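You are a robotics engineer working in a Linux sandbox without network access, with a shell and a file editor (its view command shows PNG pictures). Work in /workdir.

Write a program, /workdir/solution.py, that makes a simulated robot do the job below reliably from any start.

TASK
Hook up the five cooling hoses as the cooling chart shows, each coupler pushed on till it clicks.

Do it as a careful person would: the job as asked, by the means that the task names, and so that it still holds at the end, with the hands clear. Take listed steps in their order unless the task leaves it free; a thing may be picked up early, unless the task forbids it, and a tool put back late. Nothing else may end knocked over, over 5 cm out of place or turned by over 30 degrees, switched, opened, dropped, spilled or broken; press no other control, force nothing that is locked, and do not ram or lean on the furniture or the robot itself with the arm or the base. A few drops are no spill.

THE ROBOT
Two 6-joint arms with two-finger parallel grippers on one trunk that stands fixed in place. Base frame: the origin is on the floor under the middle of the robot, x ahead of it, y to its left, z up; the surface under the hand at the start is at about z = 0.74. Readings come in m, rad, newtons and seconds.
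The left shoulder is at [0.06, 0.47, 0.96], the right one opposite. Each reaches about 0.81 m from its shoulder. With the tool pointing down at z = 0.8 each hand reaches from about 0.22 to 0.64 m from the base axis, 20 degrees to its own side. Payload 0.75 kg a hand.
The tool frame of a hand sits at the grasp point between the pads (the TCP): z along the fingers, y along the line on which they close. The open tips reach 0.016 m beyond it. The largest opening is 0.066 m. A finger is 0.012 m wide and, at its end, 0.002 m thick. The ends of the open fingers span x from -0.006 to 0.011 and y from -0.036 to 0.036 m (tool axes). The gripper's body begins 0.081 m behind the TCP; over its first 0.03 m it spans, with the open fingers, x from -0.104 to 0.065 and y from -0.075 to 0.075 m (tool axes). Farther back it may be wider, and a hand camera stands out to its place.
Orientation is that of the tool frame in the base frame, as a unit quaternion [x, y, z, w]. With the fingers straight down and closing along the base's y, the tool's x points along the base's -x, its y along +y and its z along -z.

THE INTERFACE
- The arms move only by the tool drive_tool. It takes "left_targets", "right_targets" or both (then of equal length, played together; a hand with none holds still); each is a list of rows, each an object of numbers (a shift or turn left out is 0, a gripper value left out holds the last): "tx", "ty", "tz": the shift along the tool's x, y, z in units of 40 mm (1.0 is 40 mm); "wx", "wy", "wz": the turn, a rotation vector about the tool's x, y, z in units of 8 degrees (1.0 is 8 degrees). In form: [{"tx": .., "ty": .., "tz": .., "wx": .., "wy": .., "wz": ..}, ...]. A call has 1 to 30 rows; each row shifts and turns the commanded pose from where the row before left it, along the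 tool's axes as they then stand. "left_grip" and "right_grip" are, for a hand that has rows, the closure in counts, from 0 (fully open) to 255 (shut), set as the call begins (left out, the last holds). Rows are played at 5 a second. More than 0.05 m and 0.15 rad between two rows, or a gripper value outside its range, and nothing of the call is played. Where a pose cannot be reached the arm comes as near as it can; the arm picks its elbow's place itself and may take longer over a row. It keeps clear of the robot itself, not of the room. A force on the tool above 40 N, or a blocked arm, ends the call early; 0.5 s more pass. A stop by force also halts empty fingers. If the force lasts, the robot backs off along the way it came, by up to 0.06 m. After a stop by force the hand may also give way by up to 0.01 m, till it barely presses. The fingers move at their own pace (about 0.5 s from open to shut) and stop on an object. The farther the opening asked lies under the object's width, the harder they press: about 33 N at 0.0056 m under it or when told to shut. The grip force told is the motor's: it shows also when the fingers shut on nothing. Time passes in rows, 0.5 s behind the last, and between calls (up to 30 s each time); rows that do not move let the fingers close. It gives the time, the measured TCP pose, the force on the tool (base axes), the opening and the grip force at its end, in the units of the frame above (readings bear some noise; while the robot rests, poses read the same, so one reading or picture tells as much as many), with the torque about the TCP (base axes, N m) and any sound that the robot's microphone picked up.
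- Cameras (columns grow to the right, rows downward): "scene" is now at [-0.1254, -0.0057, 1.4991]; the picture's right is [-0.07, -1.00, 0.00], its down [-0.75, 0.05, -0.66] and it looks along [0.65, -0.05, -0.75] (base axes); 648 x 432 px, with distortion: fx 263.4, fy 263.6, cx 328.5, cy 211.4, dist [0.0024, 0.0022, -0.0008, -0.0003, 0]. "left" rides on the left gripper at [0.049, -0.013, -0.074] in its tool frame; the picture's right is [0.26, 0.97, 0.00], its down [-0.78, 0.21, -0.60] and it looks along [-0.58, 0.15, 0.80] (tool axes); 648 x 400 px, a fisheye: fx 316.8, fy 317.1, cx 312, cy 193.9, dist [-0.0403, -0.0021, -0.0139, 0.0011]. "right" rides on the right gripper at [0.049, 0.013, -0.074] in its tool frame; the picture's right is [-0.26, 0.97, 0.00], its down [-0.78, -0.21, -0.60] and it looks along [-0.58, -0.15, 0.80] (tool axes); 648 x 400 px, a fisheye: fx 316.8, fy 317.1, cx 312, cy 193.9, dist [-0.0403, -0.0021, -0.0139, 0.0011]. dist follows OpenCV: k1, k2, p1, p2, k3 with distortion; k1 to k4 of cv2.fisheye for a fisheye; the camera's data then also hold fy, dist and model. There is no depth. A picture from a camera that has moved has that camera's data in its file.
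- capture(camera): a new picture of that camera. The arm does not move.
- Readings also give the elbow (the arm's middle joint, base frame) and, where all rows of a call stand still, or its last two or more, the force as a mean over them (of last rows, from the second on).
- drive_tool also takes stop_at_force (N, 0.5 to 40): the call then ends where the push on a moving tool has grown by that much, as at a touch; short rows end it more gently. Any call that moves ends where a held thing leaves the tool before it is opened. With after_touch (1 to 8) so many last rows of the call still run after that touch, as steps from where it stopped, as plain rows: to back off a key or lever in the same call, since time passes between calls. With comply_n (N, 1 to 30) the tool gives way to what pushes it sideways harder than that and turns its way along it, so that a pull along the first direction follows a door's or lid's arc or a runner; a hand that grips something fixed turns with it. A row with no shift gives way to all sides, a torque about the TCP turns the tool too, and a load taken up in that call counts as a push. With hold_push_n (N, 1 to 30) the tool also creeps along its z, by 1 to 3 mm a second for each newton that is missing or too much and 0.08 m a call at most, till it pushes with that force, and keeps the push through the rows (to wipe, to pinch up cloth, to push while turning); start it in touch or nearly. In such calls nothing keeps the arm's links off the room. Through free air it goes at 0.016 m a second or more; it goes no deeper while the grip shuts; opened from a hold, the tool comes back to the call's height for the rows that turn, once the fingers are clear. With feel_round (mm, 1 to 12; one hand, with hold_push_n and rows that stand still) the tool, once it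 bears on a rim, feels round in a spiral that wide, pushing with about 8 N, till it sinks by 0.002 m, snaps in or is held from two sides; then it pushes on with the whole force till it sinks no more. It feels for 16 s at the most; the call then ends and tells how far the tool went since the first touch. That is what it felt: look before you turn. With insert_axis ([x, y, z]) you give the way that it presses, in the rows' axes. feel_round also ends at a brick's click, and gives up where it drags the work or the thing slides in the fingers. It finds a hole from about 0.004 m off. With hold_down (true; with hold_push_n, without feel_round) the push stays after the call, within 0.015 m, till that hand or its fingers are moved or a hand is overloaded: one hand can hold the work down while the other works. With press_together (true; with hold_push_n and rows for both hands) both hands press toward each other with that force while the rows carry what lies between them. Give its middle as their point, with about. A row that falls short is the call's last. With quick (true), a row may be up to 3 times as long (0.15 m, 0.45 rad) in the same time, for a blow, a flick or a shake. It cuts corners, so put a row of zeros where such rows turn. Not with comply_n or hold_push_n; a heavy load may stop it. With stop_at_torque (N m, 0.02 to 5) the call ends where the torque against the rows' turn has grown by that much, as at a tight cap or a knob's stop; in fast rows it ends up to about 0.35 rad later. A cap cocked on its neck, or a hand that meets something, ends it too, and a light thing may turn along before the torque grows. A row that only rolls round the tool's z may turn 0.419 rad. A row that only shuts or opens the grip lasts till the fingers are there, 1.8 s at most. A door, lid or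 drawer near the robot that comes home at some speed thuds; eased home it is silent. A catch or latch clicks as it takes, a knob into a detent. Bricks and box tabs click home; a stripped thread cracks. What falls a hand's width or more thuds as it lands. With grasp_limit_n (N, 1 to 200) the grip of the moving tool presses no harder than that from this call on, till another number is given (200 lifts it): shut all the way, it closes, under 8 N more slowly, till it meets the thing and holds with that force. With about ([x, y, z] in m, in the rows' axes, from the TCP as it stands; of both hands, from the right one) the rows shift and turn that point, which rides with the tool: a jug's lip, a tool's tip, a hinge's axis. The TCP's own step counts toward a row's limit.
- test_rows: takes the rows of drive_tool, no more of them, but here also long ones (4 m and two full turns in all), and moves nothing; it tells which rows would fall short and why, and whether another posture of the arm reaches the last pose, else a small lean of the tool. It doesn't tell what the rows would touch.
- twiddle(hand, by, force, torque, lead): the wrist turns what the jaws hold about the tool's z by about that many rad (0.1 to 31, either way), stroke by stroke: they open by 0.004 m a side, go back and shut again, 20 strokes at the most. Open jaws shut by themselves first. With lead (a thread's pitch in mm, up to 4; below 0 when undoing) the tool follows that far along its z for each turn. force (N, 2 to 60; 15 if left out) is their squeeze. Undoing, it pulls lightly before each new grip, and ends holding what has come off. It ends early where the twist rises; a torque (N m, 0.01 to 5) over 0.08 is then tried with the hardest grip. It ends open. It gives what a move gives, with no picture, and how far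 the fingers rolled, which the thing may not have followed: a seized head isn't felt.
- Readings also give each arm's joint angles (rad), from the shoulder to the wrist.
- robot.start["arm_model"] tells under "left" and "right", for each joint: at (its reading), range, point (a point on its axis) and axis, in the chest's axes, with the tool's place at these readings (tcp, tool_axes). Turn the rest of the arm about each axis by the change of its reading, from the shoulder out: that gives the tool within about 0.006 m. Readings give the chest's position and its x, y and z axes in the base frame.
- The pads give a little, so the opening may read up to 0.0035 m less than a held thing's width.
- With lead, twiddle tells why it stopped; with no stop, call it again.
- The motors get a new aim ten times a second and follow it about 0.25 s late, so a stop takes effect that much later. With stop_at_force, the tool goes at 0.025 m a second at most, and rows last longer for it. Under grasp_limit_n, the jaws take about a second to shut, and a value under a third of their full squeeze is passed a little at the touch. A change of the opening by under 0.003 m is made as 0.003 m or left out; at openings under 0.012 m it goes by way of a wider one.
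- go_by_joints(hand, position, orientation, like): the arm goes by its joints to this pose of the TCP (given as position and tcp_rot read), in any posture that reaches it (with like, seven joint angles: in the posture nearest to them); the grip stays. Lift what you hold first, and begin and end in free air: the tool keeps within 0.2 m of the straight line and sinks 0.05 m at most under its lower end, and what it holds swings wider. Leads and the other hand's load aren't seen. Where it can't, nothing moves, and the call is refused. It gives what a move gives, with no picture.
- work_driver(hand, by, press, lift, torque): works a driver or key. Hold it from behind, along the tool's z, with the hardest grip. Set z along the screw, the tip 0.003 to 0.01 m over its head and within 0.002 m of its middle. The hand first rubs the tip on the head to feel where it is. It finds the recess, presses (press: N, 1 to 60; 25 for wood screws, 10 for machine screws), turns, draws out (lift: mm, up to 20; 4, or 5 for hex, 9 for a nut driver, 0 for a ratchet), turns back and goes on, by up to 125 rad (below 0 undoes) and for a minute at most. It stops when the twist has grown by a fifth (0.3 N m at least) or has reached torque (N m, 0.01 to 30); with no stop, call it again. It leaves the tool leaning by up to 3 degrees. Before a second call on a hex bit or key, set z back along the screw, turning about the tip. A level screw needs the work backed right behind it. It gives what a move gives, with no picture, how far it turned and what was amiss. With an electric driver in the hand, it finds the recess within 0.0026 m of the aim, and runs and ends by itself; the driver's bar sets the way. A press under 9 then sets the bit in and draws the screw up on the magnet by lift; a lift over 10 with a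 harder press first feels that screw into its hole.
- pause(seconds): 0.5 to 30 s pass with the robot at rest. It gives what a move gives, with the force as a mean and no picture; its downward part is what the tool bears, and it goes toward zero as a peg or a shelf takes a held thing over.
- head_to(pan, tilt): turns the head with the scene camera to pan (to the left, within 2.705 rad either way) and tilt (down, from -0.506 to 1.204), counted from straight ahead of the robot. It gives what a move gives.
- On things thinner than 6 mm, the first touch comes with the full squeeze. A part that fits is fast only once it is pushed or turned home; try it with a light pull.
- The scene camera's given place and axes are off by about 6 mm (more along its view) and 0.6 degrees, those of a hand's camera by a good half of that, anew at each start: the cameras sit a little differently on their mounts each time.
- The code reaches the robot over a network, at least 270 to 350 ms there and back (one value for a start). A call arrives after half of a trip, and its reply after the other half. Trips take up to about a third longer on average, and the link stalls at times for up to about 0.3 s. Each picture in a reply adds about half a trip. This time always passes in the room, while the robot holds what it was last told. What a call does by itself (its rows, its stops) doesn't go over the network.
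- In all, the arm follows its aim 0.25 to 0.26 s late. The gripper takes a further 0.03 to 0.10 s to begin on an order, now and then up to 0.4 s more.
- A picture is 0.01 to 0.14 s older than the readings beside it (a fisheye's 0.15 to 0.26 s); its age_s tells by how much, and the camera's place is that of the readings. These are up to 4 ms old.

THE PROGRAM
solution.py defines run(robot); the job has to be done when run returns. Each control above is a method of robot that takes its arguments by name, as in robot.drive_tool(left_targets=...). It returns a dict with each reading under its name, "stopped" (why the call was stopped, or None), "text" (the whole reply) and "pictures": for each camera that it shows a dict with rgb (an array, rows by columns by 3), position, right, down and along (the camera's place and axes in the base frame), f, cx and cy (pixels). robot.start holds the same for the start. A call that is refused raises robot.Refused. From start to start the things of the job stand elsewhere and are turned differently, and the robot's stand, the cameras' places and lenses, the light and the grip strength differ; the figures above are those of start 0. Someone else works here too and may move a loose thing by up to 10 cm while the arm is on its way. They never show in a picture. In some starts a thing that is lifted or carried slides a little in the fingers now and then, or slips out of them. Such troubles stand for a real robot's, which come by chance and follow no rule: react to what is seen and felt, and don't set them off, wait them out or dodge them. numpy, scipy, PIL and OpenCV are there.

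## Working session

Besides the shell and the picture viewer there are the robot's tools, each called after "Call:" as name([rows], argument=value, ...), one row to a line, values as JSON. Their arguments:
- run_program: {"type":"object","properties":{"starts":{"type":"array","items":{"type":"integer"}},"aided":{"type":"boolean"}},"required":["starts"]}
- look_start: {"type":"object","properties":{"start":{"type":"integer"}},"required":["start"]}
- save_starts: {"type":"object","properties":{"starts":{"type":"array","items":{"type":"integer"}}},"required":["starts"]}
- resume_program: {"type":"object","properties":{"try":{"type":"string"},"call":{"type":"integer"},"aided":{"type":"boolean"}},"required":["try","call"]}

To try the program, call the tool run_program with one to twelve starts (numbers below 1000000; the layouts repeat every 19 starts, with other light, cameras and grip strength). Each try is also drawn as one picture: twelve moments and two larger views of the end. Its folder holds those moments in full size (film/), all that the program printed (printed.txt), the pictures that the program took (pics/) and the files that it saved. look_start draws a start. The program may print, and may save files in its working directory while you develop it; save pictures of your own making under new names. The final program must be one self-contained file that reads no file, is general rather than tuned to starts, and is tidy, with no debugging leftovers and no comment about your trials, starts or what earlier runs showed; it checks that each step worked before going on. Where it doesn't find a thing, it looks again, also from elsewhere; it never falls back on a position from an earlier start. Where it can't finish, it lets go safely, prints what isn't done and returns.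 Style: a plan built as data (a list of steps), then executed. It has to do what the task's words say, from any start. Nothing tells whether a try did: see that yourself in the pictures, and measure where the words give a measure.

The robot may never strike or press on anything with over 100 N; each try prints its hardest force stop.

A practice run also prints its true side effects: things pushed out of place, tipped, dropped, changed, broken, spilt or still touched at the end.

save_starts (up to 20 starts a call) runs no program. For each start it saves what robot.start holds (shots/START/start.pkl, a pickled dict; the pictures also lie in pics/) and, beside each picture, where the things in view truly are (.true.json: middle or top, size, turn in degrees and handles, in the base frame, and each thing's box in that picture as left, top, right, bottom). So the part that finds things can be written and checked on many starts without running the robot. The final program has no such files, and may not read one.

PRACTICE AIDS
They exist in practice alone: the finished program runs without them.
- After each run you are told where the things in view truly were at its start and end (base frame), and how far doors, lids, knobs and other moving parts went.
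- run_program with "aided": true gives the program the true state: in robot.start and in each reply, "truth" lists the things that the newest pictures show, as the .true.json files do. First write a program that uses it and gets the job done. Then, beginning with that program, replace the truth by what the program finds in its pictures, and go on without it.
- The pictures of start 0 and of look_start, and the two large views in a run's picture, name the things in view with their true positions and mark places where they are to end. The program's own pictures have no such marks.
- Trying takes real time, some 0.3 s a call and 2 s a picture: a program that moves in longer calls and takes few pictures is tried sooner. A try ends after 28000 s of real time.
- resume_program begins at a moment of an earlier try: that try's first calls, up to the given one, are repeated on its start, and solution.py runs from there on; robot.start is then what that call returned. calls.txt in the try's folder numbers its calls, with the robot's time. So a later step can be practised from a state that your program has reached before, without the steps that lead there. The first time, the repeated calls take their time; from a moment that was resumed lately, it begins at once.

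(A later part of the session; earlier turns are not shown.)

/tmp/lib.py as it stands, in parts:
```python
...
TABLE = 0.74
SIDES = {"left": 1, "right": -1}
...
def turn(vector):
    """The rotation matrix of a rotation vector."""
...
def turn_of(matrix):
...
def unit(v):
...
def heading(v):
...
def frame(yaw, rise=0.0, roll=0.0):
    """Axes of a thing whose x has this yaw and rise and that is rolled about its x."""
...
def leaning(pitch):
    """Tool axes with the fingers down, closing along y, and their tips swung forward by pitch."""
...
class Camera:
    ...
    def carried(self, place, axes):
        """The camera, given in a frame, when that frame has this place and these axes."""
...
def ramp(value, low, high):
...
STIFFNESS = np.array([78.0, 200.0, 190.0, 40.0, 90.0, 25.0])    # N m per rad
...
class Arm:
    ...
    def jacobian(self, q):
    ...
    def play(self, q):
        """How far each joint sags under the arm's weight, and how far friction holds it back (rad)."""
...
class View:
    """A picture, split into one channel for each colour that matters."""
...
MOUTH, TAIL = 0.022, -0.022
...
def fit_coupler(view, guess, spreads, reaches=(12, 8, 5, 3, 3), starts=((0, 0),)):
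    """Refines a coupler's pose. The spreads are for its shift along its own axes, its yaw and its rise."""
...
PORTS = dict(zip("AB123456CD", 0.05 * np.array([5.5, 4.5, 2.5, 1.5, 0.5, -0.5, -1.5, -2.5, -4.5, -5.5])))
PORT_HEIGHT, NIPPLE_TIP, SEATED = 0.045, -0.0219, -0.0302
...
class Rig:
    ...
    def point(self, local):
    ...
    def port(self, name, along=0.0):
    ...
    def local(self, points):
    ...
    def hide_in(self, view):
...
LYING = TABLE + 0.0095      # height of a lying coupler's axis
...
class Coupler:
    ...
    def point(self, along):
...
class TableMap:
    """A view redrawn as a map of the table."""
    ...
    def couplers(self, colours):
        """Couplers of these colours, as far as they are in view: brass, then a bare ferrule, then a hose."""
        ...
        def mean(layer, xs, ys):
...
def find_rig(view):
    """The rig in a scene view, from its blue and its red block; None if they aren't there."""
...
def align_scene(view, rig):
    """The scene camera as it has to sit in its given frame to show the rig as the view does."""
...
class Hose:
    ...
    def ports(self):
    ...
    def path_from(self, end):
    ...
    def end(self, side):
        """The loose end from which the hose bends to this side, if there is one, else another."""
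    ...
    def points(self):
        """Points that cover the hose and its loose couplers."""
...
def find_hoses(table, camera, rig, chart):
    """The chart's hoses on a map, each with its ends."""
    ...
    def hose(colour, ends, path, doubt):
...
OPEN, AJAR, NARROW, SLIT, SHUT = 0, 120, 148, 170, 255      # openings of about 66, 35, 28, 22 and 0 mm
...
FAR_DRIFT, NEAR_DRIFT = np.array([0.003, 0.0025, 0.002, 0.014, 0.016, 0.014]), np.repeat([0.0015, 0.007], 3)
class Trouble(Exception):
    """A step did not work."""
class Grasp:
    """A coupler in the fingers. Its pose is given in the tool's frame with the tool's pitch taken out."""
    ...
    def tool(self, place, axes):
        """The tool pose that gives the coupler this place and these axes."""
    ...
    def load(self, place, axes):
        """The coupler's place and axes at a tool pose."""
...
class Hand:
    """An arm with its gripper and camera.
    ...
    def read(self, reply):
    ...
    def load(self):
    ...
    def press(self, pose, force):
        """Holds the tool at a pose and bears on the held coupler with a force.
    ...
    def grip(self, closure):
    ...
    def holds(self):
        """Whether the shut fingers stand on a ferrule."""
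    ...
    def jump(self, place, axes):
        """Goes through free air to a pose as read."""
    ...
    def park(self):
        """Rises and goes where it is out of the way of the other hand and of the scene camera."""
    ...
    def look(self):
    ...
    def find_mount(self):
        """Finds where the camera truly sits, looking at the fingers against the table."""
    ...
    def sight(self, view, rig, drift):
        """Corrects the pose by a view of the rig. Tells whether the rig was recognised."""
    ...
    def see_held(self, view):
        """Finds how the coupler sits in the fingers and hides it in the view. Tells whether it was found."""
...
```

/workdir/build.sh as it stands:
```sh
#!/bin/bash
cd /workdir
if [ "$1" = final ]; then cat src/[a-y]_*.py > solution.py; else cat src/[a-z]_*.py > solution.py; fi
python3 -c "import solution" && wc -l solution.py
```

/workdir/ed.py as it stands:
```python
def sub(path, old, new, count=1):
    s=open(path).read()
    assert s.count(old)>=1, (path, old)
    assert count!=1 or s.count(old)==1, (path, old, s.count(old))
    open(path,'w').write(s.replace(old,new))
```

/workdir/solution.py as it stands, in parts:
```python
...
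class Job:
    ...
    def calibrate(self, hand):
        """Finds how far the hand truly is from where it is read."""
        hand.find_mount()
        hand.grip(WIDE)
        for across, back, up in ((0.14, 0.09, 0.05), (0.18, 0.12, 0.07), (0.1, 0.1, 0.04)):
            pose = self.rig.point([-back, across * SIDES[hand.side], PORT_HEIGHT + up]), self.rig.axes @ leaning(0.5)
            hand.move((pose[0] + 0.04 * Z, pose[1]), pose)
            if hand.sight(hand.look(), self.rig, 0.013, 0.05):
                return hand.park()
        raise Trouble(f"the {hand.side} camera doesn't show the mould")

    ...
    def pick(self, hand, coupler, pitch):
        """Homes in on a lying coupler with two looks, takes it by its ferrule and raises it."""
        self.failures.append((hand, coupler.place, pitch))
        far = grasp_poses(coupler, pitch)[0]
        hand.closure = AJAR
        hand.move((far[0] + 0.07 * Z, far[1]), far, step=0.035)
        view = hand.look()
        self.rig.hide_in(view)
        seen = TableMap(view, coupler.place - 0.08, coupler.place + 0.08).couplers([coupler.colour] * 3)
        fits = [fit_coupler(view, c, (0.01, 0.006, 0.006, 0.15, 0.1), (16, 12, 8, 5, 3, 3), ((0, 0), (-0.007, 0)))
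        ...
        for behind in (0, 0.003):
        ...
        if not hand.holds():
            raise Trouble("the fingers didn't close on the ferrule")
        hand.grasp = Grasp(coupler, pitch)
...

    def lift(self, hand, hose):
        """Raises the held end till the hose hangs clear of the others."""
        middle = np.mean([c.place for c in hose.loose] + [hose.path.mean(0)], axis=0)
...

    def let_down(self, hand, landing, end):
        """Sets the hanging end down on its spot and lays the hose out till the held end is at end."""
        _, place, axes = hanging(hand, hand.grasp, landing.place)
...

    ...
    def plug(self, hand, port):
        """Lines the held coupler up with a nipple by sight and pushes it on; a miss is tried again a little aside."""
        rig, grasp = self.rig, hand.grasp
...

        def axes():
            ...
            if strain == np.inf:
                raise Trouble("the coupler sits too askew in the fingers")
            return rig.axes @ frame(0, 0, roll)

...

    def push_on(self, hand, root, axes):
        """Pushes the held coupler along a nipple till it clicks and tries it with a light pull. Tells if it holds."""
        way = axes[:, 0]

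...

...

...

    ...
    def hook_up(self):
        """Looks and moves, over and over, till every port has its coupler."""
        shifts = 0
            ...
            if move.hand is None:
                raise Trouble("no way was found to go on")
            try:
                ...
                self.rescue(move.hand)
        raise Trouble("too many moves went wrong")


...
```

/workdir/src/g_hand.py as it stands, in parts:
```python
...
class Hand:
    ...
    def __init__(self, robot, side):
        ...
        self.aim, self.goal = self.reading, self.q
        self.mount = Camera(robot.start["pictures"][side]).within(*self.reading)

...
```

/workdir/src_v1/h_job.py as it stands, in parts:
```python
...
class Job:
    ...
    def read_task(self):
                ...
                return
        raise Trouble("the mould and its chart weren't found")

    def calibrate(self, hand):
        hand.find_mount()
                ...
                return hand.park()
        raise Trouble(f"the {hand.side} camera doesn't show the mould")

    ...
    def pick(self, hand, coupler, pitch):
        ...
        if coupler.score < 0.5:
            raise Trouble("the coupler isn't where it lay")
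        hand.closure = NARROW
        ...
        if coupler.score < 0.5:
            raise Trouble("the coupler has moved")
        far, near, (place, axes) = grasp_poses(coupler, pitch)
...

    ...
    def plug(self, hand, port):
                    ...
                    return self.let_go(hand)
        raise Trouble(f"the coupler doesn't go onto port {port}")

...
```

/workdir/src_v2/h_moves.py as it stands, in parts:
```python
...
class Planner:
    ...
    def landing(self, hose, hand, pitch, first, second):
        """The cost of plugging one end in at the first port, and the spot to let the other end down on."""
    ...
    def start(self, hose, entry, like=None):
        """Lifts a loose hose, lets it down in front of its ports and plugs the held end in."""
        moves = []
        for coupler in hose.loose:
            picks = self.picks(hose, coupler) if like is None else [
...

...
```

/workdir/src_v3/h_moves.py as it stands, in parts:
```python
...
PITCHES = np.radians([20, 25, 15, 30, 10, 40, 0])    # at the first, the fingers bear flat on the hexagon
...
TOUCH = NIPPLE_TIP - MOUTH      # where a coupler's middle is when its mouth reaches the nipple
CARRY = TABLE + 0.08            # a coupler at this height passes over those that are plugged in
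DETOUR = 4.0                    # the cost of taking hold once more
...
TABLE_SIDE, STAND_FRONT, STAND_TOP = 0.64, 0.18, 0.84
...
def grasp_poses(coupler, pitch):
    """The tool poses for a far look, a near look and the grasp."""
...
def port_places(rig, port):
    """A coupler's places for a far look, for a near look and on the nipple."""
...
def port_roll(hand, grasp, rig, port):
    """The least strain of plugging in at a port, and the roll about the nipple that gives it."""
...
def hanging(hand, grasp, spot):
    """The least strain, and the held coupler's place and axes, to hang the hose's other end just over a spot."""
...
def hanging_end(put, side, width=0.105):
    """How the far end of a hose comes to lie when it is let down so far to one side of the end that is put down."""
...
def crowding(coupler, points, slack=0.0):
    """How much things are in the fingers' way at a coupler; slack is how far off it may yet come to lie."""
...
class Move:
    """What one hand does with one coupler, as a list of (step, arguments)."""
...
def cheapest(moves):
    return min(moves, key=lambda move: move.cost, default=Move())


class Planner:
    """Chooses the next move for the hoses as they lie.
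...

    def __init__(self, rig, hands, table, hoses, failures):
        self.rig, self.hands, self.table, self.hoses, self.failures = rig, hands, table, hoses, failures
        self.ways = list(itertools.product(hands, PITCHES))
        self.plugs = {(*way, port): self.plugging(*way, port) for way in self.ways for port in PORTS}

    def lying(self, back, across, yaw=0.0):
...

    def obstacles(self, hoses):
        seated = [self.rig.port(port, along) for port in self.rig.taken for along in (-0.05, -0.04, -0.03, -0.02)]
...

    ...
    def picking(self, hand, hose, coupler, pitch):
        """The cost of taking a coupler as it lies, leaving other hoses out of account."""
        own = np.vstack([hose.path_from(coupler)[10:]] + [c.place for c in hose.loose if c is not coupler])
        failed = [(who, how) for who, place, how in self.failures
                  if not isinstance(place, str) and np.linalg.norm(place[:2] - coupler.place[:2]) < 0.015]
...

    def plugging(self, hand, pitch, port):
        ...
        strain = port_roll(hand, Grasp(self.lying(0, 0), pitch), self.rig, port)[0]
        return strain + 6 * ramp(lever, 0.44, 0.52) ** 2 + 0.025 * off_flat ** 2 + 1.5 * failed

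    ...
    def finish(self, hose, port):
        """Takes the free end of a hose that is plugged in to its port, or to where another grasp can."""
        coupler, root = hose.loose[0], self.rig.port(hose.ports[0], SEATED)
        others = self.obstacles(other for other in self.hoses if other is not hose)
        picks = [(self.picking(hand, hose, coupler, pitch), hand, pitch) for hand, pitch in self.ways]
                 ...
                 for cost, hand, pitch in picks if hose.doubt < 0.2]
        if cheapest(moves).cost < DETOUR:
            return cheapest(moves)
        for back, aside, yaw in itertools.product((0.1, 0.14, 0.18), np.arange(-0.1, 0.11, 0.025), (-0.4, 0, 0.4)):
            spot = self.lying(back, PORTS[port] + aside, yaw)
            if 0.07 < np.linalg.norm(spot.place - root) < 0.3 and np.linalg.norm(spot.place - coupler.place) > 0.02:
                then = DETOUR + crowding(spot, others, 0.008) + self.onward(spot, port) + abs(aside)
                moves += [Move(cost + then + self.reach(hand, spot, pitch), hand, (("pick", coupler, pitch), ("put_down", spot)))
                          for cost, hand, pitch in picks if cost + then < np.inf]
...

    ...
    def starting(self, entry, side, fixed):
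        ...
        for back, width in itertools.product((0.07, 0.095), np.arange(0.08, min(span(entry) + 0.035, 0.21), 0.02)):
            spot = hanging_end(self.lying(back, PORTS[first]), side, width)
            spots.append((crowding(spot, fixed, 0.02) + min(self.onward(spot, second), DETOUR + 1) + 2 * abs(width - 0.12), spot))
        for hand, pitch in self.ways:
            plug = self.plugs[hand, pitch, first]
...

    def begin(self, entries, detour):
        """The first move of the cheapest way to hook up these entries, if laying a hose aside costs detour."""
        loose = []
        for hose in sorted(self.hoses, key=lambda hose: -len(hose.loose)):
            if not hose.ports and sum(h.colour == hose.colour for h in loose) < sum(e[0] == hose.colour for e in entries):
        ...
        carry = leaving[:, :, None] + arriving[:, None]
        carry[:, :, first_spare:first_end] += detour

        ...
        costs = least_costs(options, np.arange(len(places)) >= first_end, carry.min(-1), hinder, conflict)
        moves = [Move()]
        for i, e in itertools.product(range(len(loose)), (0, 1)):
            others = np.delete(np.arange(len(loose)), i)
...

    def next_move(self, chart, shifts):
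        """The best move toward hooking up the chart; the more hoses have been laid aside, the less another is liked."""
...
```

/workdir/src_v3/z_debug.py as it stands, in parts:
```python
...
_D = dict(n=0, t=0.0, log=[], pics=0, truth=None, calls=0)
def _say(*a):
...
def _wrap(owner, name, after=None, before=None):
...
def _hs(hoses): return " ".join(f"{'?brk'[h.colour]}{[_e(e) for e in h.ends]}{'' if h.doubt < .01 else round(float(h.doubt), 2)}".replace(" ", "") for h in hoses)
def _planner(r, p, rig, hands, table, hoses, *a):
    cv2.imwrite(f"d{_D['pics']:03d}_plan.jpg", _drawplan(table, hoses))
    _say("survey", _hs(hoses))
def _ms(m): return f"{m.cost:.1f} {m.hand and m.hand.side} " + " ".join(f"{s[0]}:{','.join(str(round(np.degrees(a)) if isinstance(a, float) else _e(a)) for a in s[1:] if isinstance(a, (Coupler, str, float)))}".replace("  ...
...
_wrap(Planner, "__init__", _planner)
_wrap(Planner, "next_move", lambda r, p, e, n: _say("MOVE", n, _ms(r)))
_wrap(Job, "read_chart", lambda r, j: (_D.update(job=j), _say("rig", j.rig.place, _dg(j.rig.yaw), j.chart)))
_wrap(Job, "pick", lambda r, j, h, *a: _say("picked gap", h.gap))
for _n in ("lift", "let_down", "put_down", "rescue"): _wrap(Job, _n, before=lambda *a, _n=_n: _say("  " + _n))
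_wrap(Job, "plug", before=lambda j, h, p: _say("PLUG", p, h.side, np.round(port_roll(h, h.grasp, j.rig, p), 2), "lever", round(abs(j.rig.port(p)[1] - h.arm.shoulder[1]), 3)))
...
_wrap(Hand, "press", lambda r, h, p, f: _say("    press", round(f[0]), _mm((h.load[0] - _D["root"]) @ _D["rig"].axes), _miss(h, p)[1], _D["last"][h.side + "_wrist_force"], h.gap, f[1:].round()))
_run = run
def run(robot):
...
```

```bash
cd /workdir && python3 - <<'EOF'
from ed import sub
H='src/h_moves.py'
sub(H,'''    def __init__(self, rig, hands, table, hoses, failures):
        self.rig, self.hands, self.table, self.hoses, self.failures = rig, hands, table, hoses, failures
''','''    def __init__(self, job, view):
        self.rig, self.chart, self.hands, self.failures, self.shifts = job.rig, job.chart, job.hands, job.failures, job.shifts
        self.rig.hide_in(view)
        self.table = TableMap(view, (0.14, self.rig.place[1] - TABLE_SIDE), self.rig.place[:2] + [0.1, TABLE_SIDE])
        self.hoses = find_hoses(self.table, view.camera, self.rig, self.chart)
''')
sub(H,'''        self.ways = list(itertools.product(hands, PITCHES))''','''        self.ways = list(itertools.product(self.hands, PITCHES))''')
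sub(H,'''    def obstacles(self, hoses):''','''    def resting(self, port, side, back, width):
        """How the free end of a hose that is on a port lies at ease, so far back and so far to one side."""
        return self.lying(back, PORTS[port] + side * width, side * (0.35 + 6 * (back - 0.11) + 2.5 * (width - 0.1)))

    def obstacles(self, hoses):''')
sub(H,'''        own = np.vstack([hose.path_from(coupler)[10:]] + [c.place for c in hose.loose if c is not coupler])
''','''        own = Hose(hose.colour, [c for c in hose.loose if c is not coupler], hose.path_from(coupler)[10:]).points()
''')
sub(H,'''        return strain + 6 * ramp(lever, 0.44, 0.52) ** 2 + 0.025 * off_flat ** 2 + 1.5 * failed''',
'''        return strain + 12 * ramp(lever, 0.45, 0.51) ** 2 + 0.025 * off_flat ** 2 + 1.5 * failed''')
sub(H,'''        coupler, root = hose.loose[0], self.rig.port(hose.ports[0], SEATED)
''','''        coupler, first = hose.loose[0], hose.ports[0]
''')
sub(H,'''        if cheapest(moves).cost < DETOUR:
            return cheapest(moves)
        for back, aside, yaw in itertools.product((0.1, 0.14, 0.18), np.arange(-0.1, 0.11, 0.025), (-0.4, 0, 0.4)):
            spot = self.lying(back, PORTS[port] + aside, yaw)
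            if 0.07 < np.linalg.norm(spot.place - root) < 0.3 and np.linalg.norm(spot.place - coupler.place) > 0.02:
                then = DETOUR + crowding(spot, others, 0.008) + self.onward(spot, port) + abs(aside)
''','''        detour = DETOUR * (1 + self.shifts.count(len(self.rig.taken)))
        if cheapest(moves).cost < detour:
            return cheapest(moves)
        for back, width in itertools.product((0.09, 0.12, 0.15), np.arange(0.09, 0.25, 0.025)):
            spot = self.resting(first, np.sign(PORTS[port] - PORTS[first]), back, width)
            if np.linalg.norm(spot.place - coupler.place) > 0.02:
                then = detour + crowding(spot, others, 0.008) + self.onward(spot, port) + 2 * abs(width - 0.12)
''')
sub(H,'''            spot = hanging_end(self.lying(back, PORTS[first]), side, width)
            spots.append((crowding(spot, fixed, 0.02) + min(self.onward(spot, second), DETOUR + 1) + 2 * abs(width - 0.12), spot))
''','''            likely, worse = (self.resting(first, side, back + 0.05 + d, 0.065 + 0.43 * width - d) for d in (0, 0.015))
            onward = np.mean([min(self.onward(spot, second), 3 * DETOUR) for spot in (likely, worse)])
            spots.append((crowding(likely, fixed, 0.02) + onward + 2 * abs(width - 0.12),
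                          hanging_end(self.lying(back, PORTS[first]), side, width)))
''')
sub(H,'''    def begin(self, entries, detour):
        """The first move of the cheapest way to hook up these entries, if laying a hose aside costs detour."""
        loose = []
''','''    def begin(self):
        """The first move of the cheapest way to hook up the hoses that are on no port yet."""
        entries, loose = [entry for entry in self.chart if not set(entry[1:]) & set(self.rig.taken)], []
''')
sub(H,'''        carry[:, :, first_spare:first_end] += detour''','''        carry[:, :, first_spare:first_end] += DETOUR + max(len(self.shifts) - 6, 0)''')
s=open(H).read()
s=s[:s.index('    def next_move(')]+'''    def next_move(self):
        """The best move toward the chart; a hose that is plugged in at one end comes first."""
        waiting = {port: other for _, a, b in self.chart for port, other in ((a, b), (b, a))
                   if port in self.rig.taken and other not in self.rig.taken}
        if not waiting:
            return self.begin()
        return cheapest(self.finish(hose, waiting[hose.ports[0]]) for hose in self.hoses if hose.ports and hose.loose)
'''
open(H,'w').write(s)
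EOF
cat > src/i_job.py <<'EOF'


# ----------------------------------------------------------------------- job

HEAD_POSES = ((0, 0.9), (0.25, 0.8), (-0.25, 0.8), (0, 1.05))
MOST_MOVES = 60
AIMS = ((0, -1), (0, -1), (0, -3), (0, 1), (2, -1), (-2, -1))   # mm to the side of a nipple and over it


def rocking(force, size):
    """Pushes, as forces along a nipple, to its side and up, that rock a coupler which binds."""
    return [(force, aside * size, up * size) for aside, up in ((0, -1), (0, 1), (1, 0), (-1, 0))]


ENTERING = [(force, 0, 0) for force in (6, 9, 12, 15)] + rocking(10, 4) + rocking(14, 7)
SEATING = [(force, 0, 0) for force in (12, 15, 18, 20, 22)] + rocking(20, 4) + rocking(23, 7) + [(25, 0, 0)]


class Job:
    def __init__(self, robot):
        self.robot = robot
        self.hands = [Hand(robot, side) for side in SIDES]
        self.rig = self.chart = self.head = self.eye = None
        self.failures = []      # (hand, the port or the coupler's place, pitch)
        self.shifts = []        # for each time that a hose was laid down, how many ports were taken

    # -------------------------------------------------------------- looking

    def stand_clear(self):
        for hand in self.hands:
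            hand.park()

    def scene(self, head):
        self.stand_clear()
        if head != self.head:
            self.head = head
            self.robot.head_to(pan=head[0], tilt=head[1])
        view = View(self.robot.capture(camera="scene")["pictures"]["scene"])
        if self.eye:
            view.camera = view.camera.at(self.eye.place, self.eye.axes).carried(view.camera.place, view.camera.axes)
        return view

    def views(self):
        """Views of the table: from the head, turned several ways, then from above through the hands."""
        yield from map(self.scene, HEAD_POSES)
        for across, hand in itertools.product((0.12, 0.38), self.hands):
            self.stand_clear()
            hand.jump(np.array([self.rig.place[0] - 0.23, across * SIDES[hand.side], TABLE + 0.24]), leaning(-0.25))
            yield hand.look()

    def read_chart(self):
        for view in map(self.scene, HEAD_POSES):
            self.rig = find_rig(view)
            self.chart = self.rig and read_chart(view, self.rig)
            if self.chart:
                self.eye = align_scene(view, self.rig)
                return
        raise Trouble("the mould and its chart weren't found")

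    def calibrate(self, hand):
        """Finds how far the hand truly is from where it is read."""
        hand.find_mount()
        hand.grip(OPEN)
        for across, back, up in ((0.14, 0.09, 0.05), (0.18, 0.12, 0.07), (0.1, 0.1, 0.04)):
            pose = self.rig.point([-back, across * SIDES[hand.side], PORT_HEIGHT + up]), self.rig.axes @ leaning(0.5)
            hand.move((pose[0] + 0.04 * Z, pose[1]), pose)
            if hand.sight(hand.look(), self.rig, FAR_DRIFT):
                return hand.park()
        raise Trouble(f"the {hand.side} camera doesn't show the mould")

    def inspect(self):
        """Checks by sight that each hose of the chart runs from the one of its ports to the other."""
        unseen = {(a, b) for _, a, b in self.chart}
        for view in map(self.scene, HEAD_POSES):
            unseen -= {tuple(hose.ports) for hose in Planner(self, view).hoses if hose.doubt < 0.5}
            if not unseen:
                return
        raise Trouble("no hose shows between " + ", ".join(f"{a} and {b}" for a, b in sorted(unseen)))

    # ------------------------------------------------------------- handling

    def pick(self, hand, coupler, pitch):
        """Homes in on a lying coupler with two looks, takes it by its ferrule and raises it."""
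        self.failures.append((hand, coupler.place, pitch))
        far = grasp_poses(coupler, pitch)[0]
        hand.closure = AJAR
        hand.move((far[0] + 0.07 * Z, far[1]), far, step=0.035)
        view = hand.look()
        self.rig.hide_in(view)
        seen = TableMap(view, coupler.place - 0.08, coupler.place + 0.08).couplers([coupler.colour] * 3)
        fits = [fit_coupler(view, c, (0.01, 0.006, 0.006, 0.15, 0.1), (16, 12, 8, 5, 3, 3), ((0, 0), (-0.007, 0)))
                for c in seen + [coupler] if np.linalg.norm(c.place - coupler.place) < 0.03]
        fits = [c for c in fits if c.score > 0.5 and np.linalg.norm(c.place - coupler.place) < 0.03]
        if not fits:
            raise Trouble("the coupler isn't where it lay")
        coupler = max(fits, key=lambda c: c.score - 10 * np.linalg.norm(c.place - coupler.place))
        hand.closure = NARROW
        hand.move(grasp_poses(coupler, pitch)[1], step=0.015, learn=0.5)
        coupler = fit_coupler(hand.look(), coupler, (0.003, 0.003, 0.003, 0.05, 0.08), (16, 12, 8, 5, 3, 3))
        if coupler.score < 0.45:
            raise Trouble("the coupler has moved")
        slanted = pitch + np.clip(coupler.rise, -0.15, 0.15)
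        if hand.strain(grasp_poses(coupler, slanted)[1:]) < 2:
            pitch = slanted
        _, near, (place, axes) = grasp_poses(coupler, pitch)
        back = -frame(coupler.yaw)[:, 0]
        hand.closure = SLIT
        hand.move((place + 0.3 * (near[0] - place), axes), step=0.01, learn=0.7)
        for behind in (0, 0.003):
            hand.move((place + behind * back, axes), step=0.005)
            hand.grip(SHUT)
            if hand.gap < 0.016 or behind:
                break
            hand.grip(NARROW)
        if not hand.holds():
            raise Trouble("the fingers didn't close on the ferrule")
        hand.grasp = Grasp(coupler, pitch)
        out = place + back * (0.006 + 0.025 * ramp(self.rig.local(coupler.point(MOUTH))[0], -0.045, -0.02))
        hand.move((out + 0.006 * Z, axes), (np.r_[out[:2], CARRY + 0.015], axes), step=0.012)
        self.failures.pop()

    def lift(self, hand, hose):
        """Raises the held end till the hose hangs clear of the others."""
        middle = np.mean([c.place for c in hose.loose] + [hose.path.mean(0)], axis=0)
        inward = unit((hand.arm.shoulder - middle) * [1, 1, 0])
        options = [hanging(hand, hand.grasp, middle + inward * d) for d in np.arange(0, 0.2, 0.025)]
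        _, place, axes = min(enumerate(options), key=lambda option: option[1][0] + 0.3 * option[0])[1]
        hand.move(hand.grasp.tool(place + 0.07 * Z, axes), step=0.018)

    def let_down(self, hand, landing, end):
        """Sets the hanging end down on its spot and lays the hose out till the held end is at end."""
        _, place, axes = hanging(hand, hand.grasp, landing.place)
        hand.move(hand.grasp.tool(place + 0.07 * Z, axes), step=0.014)
        self.robot.pause(seconds=1)
        turning = turn_of(self.rig.axes @ axes.T)
        hand.move(*[hand.grasp.tool(place + (end - place) * [t, t ** 1.5, t] - X * 0.12 * t * (1 - t), turn(turning * t) @ axes)
                    for t in np.linspace(0, 1, 5)], step=0.015)

    def put_down(self, hand, spot):
        hand.move(hand.grasp.tool(np.r_[spot.place[:2], CARRY], spot.axes), step=0.015, learn=0.7)
        hand.move(hand.grasp.tool(spot.place + 0.006 * Z, spot.axes), step=0.012)
        self.shifts.append(len(self.rig.taken))
        self.let_go(hand)

    def let_go(self, hand):
        """Opens a little to back out among other things, then fully, so that nothing stays between the fingers."""
        hand.grasp = None
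        hand.grip(NARROW)
        place, axes = hand.pose
        away = place + 0.02 * Z - 0.015 * axes[:, 2]
        hand.move((away, axes), step=0.015)
        hand.grip(OPEN)
        hand.move((away + 0.04 * Z - 0.02 * axes[:, 2], axes), step=0.015)

    def plug(self, hand, port):
        """Lines the held coupler up with a nipple by sight and pushes it on; a miss is tried again a little aside."""
        rig, grasp = self.rig, hand.grasp
        far, near, _ = port_places(rig, port)
        self.failures.append((hand, port, grasp.pitch))

        def axes():
            strain, roll = port_roll(hand, grasp, rig, port)
            if strain == np.inf:
                raise Trouble("the coupler sits too askew in the fingers")
            return rig.axes @ frame(0, 0, roll)

        hand.move(grasp.tool(far, axes()), step=0.015, learn=0.5)
        view = hand.look()
        hand.see_held(view)
        hand.sight(view, rig, FAR_DRIFT)
        for aside, up in AIMS:
            hand.move(grasp.tool(near, axes()), step=0.012, learn=0.5)
            view = hand.look()
            if hand.see_held(view) and hand.sight(view, rig, NEAR_DRIFT):
                if self.push_on(hand, rig.port(port) + rig.axes @ [0, aside, up] / 1000, axes()):
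                    rig.taken[port] = grasp.coupler.colour
                    self.failures.pop()
                    return self.let_go(hand)
        raise Trouble(f"the coupler doesn't go onto port {port}")

    def push_on(self, hand, root, axes):
        """Pushes the held coupler along a nipple till it clicks and tries it with a light pull. Tells if it holds."""
        def at(along):
            return hand.grasp.tool(root + axes[:, 0] * along, axes)

        def depth():
            return (hand.load[0] - root) @ axes[:, 0]

        def astray():
            return np.linalg.norm(np.cross(hand.load[0] - root, axes[:, 0])) > 0.008

        def push(force, aside=0, up=0):
            ahead = min(depth() + np.clip(force, -0.001, 0.002), SEATED + 0.012)
            return hand.press(at(ahead), self.rig.axes @ [force, aside, up])

        def work(pushes, done):
            """Pushes till done() holds; after an overload it goes on more gently, after a second one it stops."""
            most = np.inf
            for force, aside, up in pushes:
                free = push(min(force, most), aside, up)
                if done() or astray() or (not free and most < np.inf):
                    break
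                most = most if free else force - 3
            return done()

        def clicked():
            return "snap" in hand.sounds

        for before in (0.015, 0.011, 0.007, 0.003):
            hand.move(at(TOUCH - before), step=0.004, learn=0.6)
        hand.move(at(TOUCH + 0.001), step=0.003)
        hand.sounds = ""
        for force in (0.1, 2, 4):
            push(force)
        first = depth()
        entered = work(ENTERING, lambda: clicked() or depth() > first + 0.0025) and not astray()
        if entered and not clicked():
            work(SEATING, clicked)
        push(6)
        for pull in (2, 5) if clicked() else (2, 5, 8, 12):
            push(-pull)
            if depth() < TOUCH + 0.001:
                hand.move(at(TOUCH - 0.015), step=0.005)
                return False
        push(0)
        return True

    def lower(self, hand):
        """Brings whatever the hand still holds down to the table, clear of the rig."""
        hand.grip(SHUT)
        if hand.gap > 0.004:
            place, axes = hand.load
            place[0] = min(place[0], self.rig.place[0] - 0.09)
            poses = [hand.grasp.tool(np.r_[place[:2], z], frame(heading(axes[:, 0])))
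                     for z in (min(place[2], CARRY + 0.1), LYING + 0.012)]
            hand.grasp = None
            hand.move(*poses, step=0.012)

    # ---------------------------------------------------------------- plan

    def execute(self, steps):
        """Does a list of (step, arguments). Tells whether all went well; trouble is printed and ends the list."""
        try:
            for step, *arguments in steps:
                getattr(self, step)(*arguments)
        except (Trouble, self.robot.Refused) as trouble:
            print(f"{step}: {trouble}")
            return False
        return True

    def release(self, hand):
        """Lets go safely after trouble."""
        if hand.grasp:
            self.execute([("lower", hand)])
        self.execute([("let_go", hand)])

    def todo(self):
        return [(a, b) for _, a, b in self.chart if a not in self.rig.taken or b not in self.rig.taken]

    def choose(self):
        """The next move by the first view that shows one. Failing that, another hose is begun."""
        planners = []
        for view in self.views():
            planners.append(Planner(self, view))
            move = planners[-1].next_move()
            if move.hand:
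                return move
        self.stand_clear()
        return planners[0].begin()

    def hook_up(self):
        """Looks and moves, over and over, till every port has its coupler."""
        for _ in range(MOST_MOVES):
            move = self.choose()
            if not move.hand:
                raise Trouble("no way was found to go on")
            if not self.execute([(step, move.hand, *arguments) for step, *arguments in move.steps]):
                self.release(move.hand)
            if not self.todo():
                return
        raise Trouble("too many moves went wrong")


def run(robot):
    job = Job(robot)
    plan = [("read_chart",), *[("calibrate", hand) for hand in job.hands], ("hook_up",), ("inspect",)]
    done = job.execute(plan)
    job.execute([("stand_clear",)])
    if done:
        print("All five hoses are hooked up as the chart shows.")
    elif not job.chart:
        print("Not done: no hose is hooked up.")
    else:
        print("Not done:", ", ".join(f"{a}-{b}" for a, b in job.todo()) or "the check by sight")
EOF
python3 - <<'EOF'
from ed import sub
Zd='/workdir/src/z_debug.py'
sub(Zd,'''def _planner(r, p, rig, hands, table, hoses, *a):
''','''def _planner(r, p, *a):
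    table, hoses = p.table, p.hoses
''')
sub(Zd,'''lambda r, p, e, n: _say("MOVE", n, _ms(r)))''','''lambda r, p: _say("MOVE", len(p.shifts), _ms(r)))''')
sub(Zd,'''("lift", "let_down", "put_down", "rescue")''','''("lift", "let_down", "put_down", "release")''')
sub(Zd,'''_run = run''','''def _aim(h):
    felt = h.arm.pose(h.q - h.arm.play(h.q)[0] - h.arm.jacobian(h.q).T @ h.wrench / STIFFNESS)
    d, o = np.linalg.norm(felt[0] - h.aim[0]), np.linalg.norm(h.aim[0] - h.reading[0])
    with open("aim.txt", "a") as f: print(_D["calls"], round(d * 1000, 1), round(o * 1000, 1), round(np.linalg.norm(h.wrench[:3]), 1), file=f)
    if d > 0.015 + 0.35 * o: _say("OFFAIM", round(d * 1000), round(o * 1000))
_wrap(Hand, "on_aim", before=_aim)
_run = run''')
EOF
cat t_plan.py
```

```text
exec(open('dev.py').read())
import time,sys
z=open('src/z_debug.py').read();exec(z[z.index('def _e(e)'):z.index('def _planner')]);exec(z[z.index('def _ms('):z.index('def _hide')])
class R:
    def __init__(s,st): s.start=st
chart=[(1,'A','3'),(1,'B','1'),(3,'2','5'),(2,'4','D'),(2,'6','C')]
def apart(h,o): return np.linalg.norm(h.points()[:, None, :2] - o.points()[:, :2], axis=-1).min()
LAY=pickle.load(open('lay19.pkl','rb'))
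def bez(A,B,k):
    u=np.linspace(0,1,50)[:,None]
    return (1-u)**3*A.point(TAIL)+3*u*(1-u)**2*A.point(-k)+3*u*u*(1-u)*B.point(-k)+u**3*B.point(TAIL)
def lies_under(table,h,o): return float(apart(h,o)<.006 and h.n<o.n) if h.colour!=o.colour else .3*(apart(h,o)<.006)
rng=np.random.default_rng(int(sys.argv[2]) if len(sys.argv)>2 else 0)
for s in eval(sys.argv[1]):
    S=pickle.load(open(f'shots/{s}/start.pkl','rb'));hands=[Hand(R(S),side) for side in SIDES]
    T,rp=LAY[s];rig=Rig(rp,0.);H=[]
    for i in range(0,15,3):
        k=COLOURS[T[i]['name'].split()[0]]
        A,B=[Coupler(k,np.r_[c['centre'][:2],LYING],wrap(np.radians(c['yaw']+90))) for c in T[i+1:i+3]]
        for c in (A,B):
            if (c.place-T[i]['centre'])@c.axes[:,0]<0: c.yaw=wrap(c.yaw+np.pi)
        h=Hose(k,[A,B],bez(A,B,.25));h.n=T[i]['centre'][2]-1;H.append(h)
    print('==',s,rig.place[:2].round(3),_hs(H))
    n=0;out=[]
    for e in [(0,'','')]:
        shifts=0
        while len(rig.taken)<10 and n<30:
            n+=1;t=time.time();p=Planner(rig,hands,None,H,[])
            m=p.next_move(chart,shifts)
            if m.hand is None: print('NO MOVE');n=99;break
            c=m.steps[0][1];h=[h for h in H if any(x is c for x in h.ends)][0];last=m.steps[-1];H.remove(h)
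            if '-v' in sys.argv: print(' ',e[1]+e[2],_ms(m),round(time.time()-t,1))
            other=m.steps[2][1] if len(m.steps)==4 else [x for x in h.ends if x is not c][0]
            if len(m.steps)==4: other=Coupler(h.colour,other.place+[*rng.normal(0,.015,2),0],other.yaw+rng.normal(0,.15))
            ends=[last[1],other]
            if last[0]=='plug': rig.taken[last[1]]=h.colour;out.append(f"{last[1]}{m.hand.side[0]}{np.degrees(m.steps[0][2]):.0f}:{m.cost:.1f}")
            else:
                shifts+=1;out.append(f"[{'?brk'[h.colour]}{(c.place[1]-rp[1])*100:.0f}>{(last[1].place[1]-rp[1])*100:.0f}:{m.cost:.1f}]")
                if len(m.steps)==4: ends[0]=Coupler(h.colour,last[1].place,h.opens(c)*.25+rng.normal(0,.1))
            A,B=[Coupler(1,rig.port(x,SEATED),0.) if isinstance(x,str) else x for x in ends];u=np.linspace(0,1,50)
            path=bez(A,B,.25-.25*max(0,np.linalg.norm(A.place-B.place)-.11));path[:,2]=TABLE+.005+(path[:,2]-TABLE-.005)*np.abs(2*u-1)
            new=Hose(h.colour,ends,path);new.n=n;H.append(new)
    print('  ',n,' '.join(out),flush=True)
```

```bash
cd /workdir && python3 - <<'EOF'
from ed import sub
J='src/i_job.py';H='src/h_moves.py'
sub(H,'''    return min(moves, key=lambda move: move.cost, default=Move())''','''    return min([Move(), *moves], key=lambda move: move.cost)''')
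sub(H,'''        moves = [Move()]
        for i, e''','''        moves = []
        for i, e''')
sub(J,'''            ahead = min(depth() + np.clip(force, -0.001, 0.002), SEATED + 0.012)
''','''            ahead = min(depth() + 0.002 * np.sign(force), SEATED + 0.012)
''')
sub(J,'''        for pull in (2, 5) if clicked() else (2, 5, 8, 12):
            push(-pull)
            if depth() < TOUCH + 0.001:
                hand.move(at(TOUCH - 0.015), step=0.005)
                return False
        push(0)
        return True
''','''        for pull in (2, 5) if clicked() else (2, 5, 8, 12):
            push(-pull)
            if depth() < TOUCH + 0.001:
                break
        if clicked() and depth() > TOUCH + 0.005:
            push(0)
            return True
        hand.move(at(TOUCH - 0.015), step=0.005)
        return False
''')
sub(J,'''            move = planners[-1].next_move()
            if move.hand:
                return move
        self.stand_clear()
        return planners[0].begin()
''','''            move = planners[-1].next_move()
            if move.hand:
                return move
        return planners[0].begin()
''')
sub(J,'''            move = self.choose()
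''','''            move = self.choose()
            self.stand_clear()
''')
sub(J,'''except (Trouble, self.robot.Refused) as trouble''','''except (Trouble, ValueError, self.robot.Refused) as trouble''')
sub('t_plan.py','''p=Planner(rig,hands,None,H,[])
            m=p.next_move(chart,shifts)''','''p=mk(rig,hands,H,shifts)
            m=p.next_move()''')
sub('t_plan.py','''        shifts=0
''','''        shifts=[]
''')
sub('t_plan.py','''shifts+=1;''','''shifts.append(len(rig.taken));''')
sub('t_plan.py','''rng=np''','''def mk(rig,hands,H,shifts):
    global find_hoses,TableMap
    find_hoses=lambda *a:H;TableMap=lambda *a:None;rig.hide_in=lambda v:None
    class J: pass
    j=J();j.rig,j.chart,j.hands,j.failures,j.shifts=rig,chart,hands,[],shifts;j.camera=None
    return Planner(j,j)
rng=np''')
sub('t_plan.py','''            if len(m.steps)==4: other=Coupler(h.colour,other.place+[*rng.normal(0,.015,2),0],other.yaw+rng.normal(0,.15))''',
'''            if len(m.steps)==4 and last[0]=='plug':
                x,y,_=rig.local(other.place);dy=y-PORTS[last[1]];other=p.resting(last[1],np.sign(dy),-x+.012+rng.normal(0,.015),.065+.43*abs(dy)+rng.normal(0,.012));other.colour=h.colour
            elif len(m.steps)==4: other=Coupler(h.colour,other.place+[*rng.normal(0,.015,2),0],other.yaw+rng.normal(0,.15))''')
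sub('t_plan.py','''out.append(f"{last[1]}{m.hand.side[0]}{np.degrees(m.steps[0][2]):.0f}:{m.cost:.1f}")''','''lv=abs(rig.port(last[1])[1]-m.hand.arm.shoulder[1]);out.append(f"{last[1]}{m.hand.side[0]}{np.degrees(m.steps[0][2]):.0f}:{m.cost:.1f}"+(f"!!{lv:.3f}" if lv>.472 else ""))''')
EOF
(python3 t_plan.py "range(0,10)" | grep -v "^==" > /tmp/p1.txt &  python3 t_plan.py "range(10,19)" | grep -v "^==" > /tmp/p2.txt; wait); cat /tmp/p1.txt /tmp/p2.txt
```

```text
   12 6r20:24.9 Cr20:0.0 [b-5>46:22.1] [k-27>-8:17.3] 2l20:12.3 5l20:0.3 4l20:9.7 Dr20:0.5 3l20:2.2 Al20:0.3 Bl15:3.8 1l20:0.6
   12 [b4>56:22.9] [r13>2:15.3] 4r20:9.3 Dr20:0.1 Cr20:5.4 6r20:0.1 5r15:3.4 2l20:0.1 3l20:2.5 Al20:0.0 Bl15:3.4 1l20:0.1
   11 Bl20:29.5 1l20:0.1 [r-1>-55:28.8] 2r20:22.5!!0.506 5r20:0.0 Al15:12.0 3l20:4.7!!0.484 4r20:2.0 Dr20:0.0 Cr20:2.1 6r20:0.4
   12 Cr20:24.3 6r20:0.2 [b6>56:23.9] 5r15:18.3 2l20:0.1 [r12>2:15.0] Dr20:9.3 4r15:1.0 Al15:4.0 3l20:0.6 Bl20:3.1 1l20:0.2
   11 [b-4>56:21.2] 4r20:13.8 Dr20:0.0 Cr30:7.6 6r20:0.5 5r15:3.2 2l20:0.0 3l20:2.6 Al20:0.1 Bl20:3.2 1l20:0.2
   14 [r-10>-46:40.5] [b-15>-4:36.2] [b-4>-4:36.2] [b-4>-4:36.2] Cr25:35.2 6r20:0.0 Bl20:27.5 1l20:0.1 2r20:27.0!!0.498 5r20:0.0 Al20:18.2 3l20:6.9!!0.492 Dr15:7.1 4r20:0.6
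   13 [b5>44:44.6] 6r20:37.5 Cr20:0.0 5r15:38.7 [k3>9:5.3] 2l20:1.1 [r15>2:28.7] Dr20:14.4 4r15:0.8 3l20:9.4!!0.493 Al20:0.0 Bl15:3.7 1l20:0.1
   12 [r11>-56:25.3] [r-0>-41:18.1] 3r20:11.9 Al20:0.4 Bl20:7.3 1l20:0.2 2r20:5.6 5r20:0.0 Dr20:5.2 4r15:1.0 Cr15:5.2 6r15:0.8
   14 [b5>56:41.2] [r-12>-34:35.2] [k-17>-8:30.1] 2l20:25.5 5l20:4.6!!0.484 [r12>-10:21.4] 3l20:12.6 Al20:0.1 Bl20:14.4 1l15:0.7 Dr20:11.9 4r20:11.7!!0.506 Cr20:3.1 6r20:0.1
   12 [b-5>-47:22.8] [r12>8:18.4] 4r20:13.9 Dr20:0.4 Cr20:9.8 6r20:0.7 5r15:7.9 2l20:1.2 3r15:3.9 Al20:0.0 Bl15:2.7 1l20:0.0
   13 [b4>56:43.2] [k-35>-8:32.3] [r1>-43:25.1] 2l20:19.1 5l20:5.2!!0.486 3l20:14.6 Al20:0.1 Dr20:15.0 4r20:10.7!!0.504 Bl20:6.6 1l20:0.3 Cr15:4.0 6r20:0.1
   14 [b6>56:45.7] [r10>-4:39.9] [r-4>-55:35.1] [k-28>-2:29.0] 2l20:18.4 5r10:5.6 3l20:12.3 Al20:0.0 Dr20:12.3 4r20:7.3!!0.493 Bl20:5.7 1l20:0.3 Cr15:3.3 6r20:0.1
   11 [r2>-56:30.2] Bl20:24.4 1l20:0.0 3r20:25.8 Al20:0.0 6r20:12.2 Cr20:0.0 2r20:12.0!!0.487 5r20:0.0 Dr20:5.9 4r15:0.8
   12 [r1>46:29.2] 3l20:25.1 Al20:0.2 Bl15:20.6 1l15:0.9 [k-33>-8:17.1] 2l20:8.0 5l20:0.5 6r20:8.1 Cr20:0.0 4l15:8.8 Dr20:0.2
   14 [b6>56:43.5] [r12>-4:36.8] [r-4>-56:32.5] [k-28>-8:25.9] 2l20:18.5 5r10:5.6 3l15:11.3 Al20:0.1 Dr20:10.8 4r20:6.3!!0.491 Bl20:5.0 1l20:0.3 Cr20:2.7 6r20:0.0
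   12 [r8>-55:25.6] 3r20:19.2 Al20:0.5 [r-15>-40:14.0] 2r20:7.0 5r20:0.0 Dr20:7.9 4r15:1.0 Bl20:7.9 1l20:0.3 Cr15:4.7 6r15:0.9
   14 [k-14>-24:24.8] [b5>46:21.6] [r-12>-56:16.2] [k-24>-8:11.1] 2l20:6.6 5l20:0.4 4l20:7.1 Dr20:0.3 3l20:6.1 Al20:0.3 Bl15:8.2 1l20:0.2 Cr15:4.0 6r20:0.2
   11 Cr20:18.8 6r15:0.7 [b4>-46:17.3] 2r15:13.5 5r20:0.0 Dr20:11.7 4r15:1.0 3r15:5.3 Al20:0.4 Bl20:3.0 1l20:0.2
   12 [r1>-46:28.6] [b-3>56:23.1] Cr30:14.8 6r20:0.2 5r15:12.4 2l20:0.1 3l15:11.0 Al20:0.0 Dr15:9.9 4r20:0.2 Bl20:2.9 1l20:0.1
```

```bash
cd /workdir && python3 jam.py "runs/023_start10" "runs/023_start8" "runs/023_start5" "runs/023_start12" | grep -E " (4r|2r|3l|5l) " | cut -c1-200
```

```text
 10 p24 5l p20 roll-0.35 #0 free OK err  -8.8  -8.7   1.7 yaw   0.5 tilt 0 bel   0.4 heldrise   0.9 hroll   72 x 19.0 z -12.0 | at6 [-33.4, 0.4, -1.7, -18.0, 13.5, 2.6]
 10 p29 3l p20 roll-0.   #0 free OK err  -7.2  -9.4   1.4 yaw  -0.1 tilt 3 bel  -1.7 heldrise  -0.6 hroll   12 x 17.5 z -11.9 | at6 [-38.7, -0.1, -1.1, -16.8, 10.8, 0.1]
 10 p72 4r p20 roll0.52  #0 JAM  NO err  -9.2 -10.8   6.9 yaw  -1.0 tilt 1 bel   0.4 heldrise  -0.9 hroll   -3 x 18.0 z -10.1 | at6 [-37.3, 2.7, 1.2, -23.3, -18.8, 4.9]
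 10 p73 4r p20 roll0.52  #1 miss NO err  -9.0 -10.6   6.8 yaw  -1.8 tilt 4 bel  -2.5 heldrise  -3.3 hroll   45 x 16.8 z -10.2 | at6 [-40.5, 2.4, -0.2, -14.5, -9.2, 1.8]
 10 p74 4r p20 roll0.52  #2 miss NO err  -8.7 -10.2   7.2 yaw  -0.9 tilt 2 bel  -0.6 heldrise  -3.6 hroll   60 x 16.8 z -10.3 | at6 [-41.0, 2.2, -0.9, -9.2, -1.6, 1.5]
 10 p75 4r p20 roll0.52  #3 miss NO err  -8.5 -10.6   6.4 yaw  -0.1 tilt 1 bel  -0.5 heldrise  -3.7 hroll   61 x 16.7 z -10.3 | at6 [-41.1, 1.2, 0.4, -5.4, 2.4, 3.5]
 10 p76 4r p20 roll0.52  #4 miss NO err  -8.8 -10.7   7.3 yaw   0.1 tilt 1 bel   0.3 heldrise  -3.3 hroll   60 x 16.7 z -10.2 | at6 [-40.6, 2.9, -1.5, -6.1, 2.6, 1.2]
 10 p77 4r p20 roll0.52  #5 miss NO err  -8.1 -10.6   7.1 yaw  -0.2 tilt 1 bel   0.0 heldrise  -3.1 hroll   60 x 16.3 z -10.0 | at6 [-40.9, 0.7, 0.1, -18.8, -14.4, 2.8]
 12 p24 3l p20 roll-0.35 #0 free OK err  10.1   8.2   1.7 yaw   0.1 tilt 1 bel  -0.8 heldrise  -0.5 hroll    2 x 19.7 z -12.2 | at6 [-35.2, -0.4, 0.2, -11.7, 6.3, 0.8]
 12 p52 2r p20 roll0.35  #0 free OK err  10.7   7.5   2.8 yaw  -0.1 tilt 1 bel   0.2 heldrise   4.8 hroll   33 x 21.5 z -12.3 | at6 [-35.0, -0.0, -0.8, -19.9, -12.9, 2.2]
 12 p70 4r p20 roll0.    #0 miss NO err  10.1   8.9   4.2 yaw  -0.9 tilt 2 bel  -0.5 heldrise  -2.4 hroll   -3 x 17.8 z -12.4 | at6 [-39.5, -0.2, 0.1, -19.5, -12.2, 4.0]
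 12 p71 4r p20 roll0.    #1 miss NO err  10.9   8.8   4.0 yaw  -0.5 tilt 4 bel  -2.5 heldrise  -4.7 hroll   -6 x 17.6 z -13.0 | at6 [-39.8, -1.0, -0.0, -13.6, -6.0, 5.5]
 12 p72 4r p20 roll0.    #2 miss NO err  10.3   8.6   2.5 yaw  -0.9 tilt 3 bel  -1.3 heldrise  -5.8 hroll   -9 x 17.4 z -13.1 | at6 [-40.6, 1.1, 0.1, -8.6, -0.6, 3.3]
 12 p73 4r p20 roll0.    #3 free OK err   9.8   8.4   2.3 yaw  -0.7 tilt 1 bel   0.6 heldrise  -5.1 hroll   -9 x 18.0 z -13.5 | at6 [-32.0, -0.9, 0.3, -17.4, -11.3, 2.7]
  5 p44 2r p20 roll0.35  #0 miss NO err  -4.7  -2.6   5.0 yaw  -0.5 tilt 1 bel  -0.9 heldrise  -0.8 hroll   -9 x 18.3 z -11.0 | at6 [-41.0, 1.4, -1.0, -5.0, 0.8, 3.4]
  5 p45 2r p20 roll0.35  #1 miss NO err  -5.6  -3.0   4.7 yaw  -0.4 tilt -1 bel   1.6 heldrise   0.7 hroll  -17 x 18.5 z -10.9 | at6 [-39.7, 1.4, 0.5, -9.2, -2.6, 3.5]
  5 p46 2r p20 roll0.35  #2 miss NO err  -4.4  -2.8   2.1 yaw  -0.8 tilt 1 bel  -0.1 heldrise   0.7 hroll  -19 x 18.0 z -10.5 | at6 [-40.2, 2.9, -0.1, -11.9, -3.9, 2.7]
  5 p47 2r p20 roll0.35  #3 free OK err  -3.3  -2.5   1.7 yaw  -1.4 tilt 1 bel  -0.5 heldrise   0.7 hroll  -22 x 17.8 z -10.4 | at6 [-36.5, 0.7, -0.4, -19.4, -13.1, 2.2]
  5 p57 3l p20 roll-0.35 #0 JAM  NO err  -8.3  -2.9   5.9 yaw   0.8 tilt -1 bel  -0.3 heldrise  -7.1 hroll    8 x 15.6 z -13.1 | at6 [-36.7, -1.2, -1.3, -10.4, 4.6, 4.2]
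  5 p58 3l p20 roll-0.35 #1 JAM  NO err  -8.6  -3.2   5.6 yaw   0.7 tilt -1 bel  -0.2 heldrise  -7.5 hroll    9 x 14.7 z -13.1 | at6 [-35.8, -1.0, -0.3, -20.2, 15.6, 3.5]
  5 p64 3l p20 roll-0.35 #0 free OK err  -2.5  -3.6   0.7 yaw   1.1 tilt -2 bel   0.2 heldrise   7.0 hroll   80 x 20.1 z -8.4 | at6 [-37.0, -0.6, -2.0, -15.5, 9.0, 3.3]
  5 p74 4r p15 roll0.17  #0 free OK err  -0.1  -2.2  -0.0 yaw   0.4 tilt -2 bel   0.5 heldrise  -7.0 hroll   -6 x 16.7 z -14.7 | at6 [-39.9, 2.0, -0.4, -19.4, -10.9, 1.7]
  8 p30 5l p20 roll-0.52 #0 free OK err  -7.2 -11.2   0.5 yaw  -0.3 tilt -1 bel  -0.3 heldrise  -0.1 hroll   -0 x 20.2 z -11.4 | at6 [-36.7, 0.6, -0.5, -20.6, 14.7, 2.4]
  8 p35 3l p20 roll-0.   #0 free OK err  -9.2 -11.5   2.0 yaw  -0.2 tilt -1 bel   0.3 heldrise  -1.7 hroll    2 x 19.4 z -12.9 | at6 [-34.5, 0.1, -0.6, -15.4, 8.0, 2.6]
  8 p55 4r p20 roll0.35  #0 miss NO err -10.7 -11.4   3.1 yaw   0.5 tilt 0 bel   0.7 heldrise   1.7 hroll    0 x 21.5 z -13.3 | at6 [-38.3, -0.9, 0.1, -17.8, -12.1, 3.1]
  8 p56 4r p20 roll0.35  #1 JAM  NO err -11.5 -11.6   2.9 yaw   0.6 tilt -2 bel   3.4 heldrise   5.3 hroll    2 x 21.8 z -12.7 | at6 [-38.4, 0.8, -0.2, -7.0, -0.2, 3.6]
  8 p57 4r p20 roll0.35  #2 JAM  NO err -11.5 -12.7   4.0 yaw  -1.0 tilt 3 bel  -0.5 heldrise   5.4 hroll    5 x 21.3 z -13.8 | at6 [-37.8, -0.8, 0.3, -9.9, -3.2, 3.6]
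  8 p58 4r p20 roll0.35  #3 free OK err -10.4 -12.5   2.9 yaw  -2.4 tilt 4 bel  -1.9 heldrise   3.9 hroll    5 x 20.6 z -13.6 | at6 [-34.7, -0.1, -0.8, -16.7, -8.6, 0.7]
```

```bash
cd /workdir && python3 - <<'EOF'
from ed import sub
H='src/h_moves.py'
sub(H,'12 * ramp(lever, 0.45, 0.51)','9 * ramp(lever, 0.45, 0.52)')
sub(H,'max(len(self.shifts) - 6, 0)','max(len(self.shifts) - 5, 0)')
EOF
./build.sh && python3 -m pyflakes solution.py 2>/dev/null | head
```

```text
1753 solution.py
```

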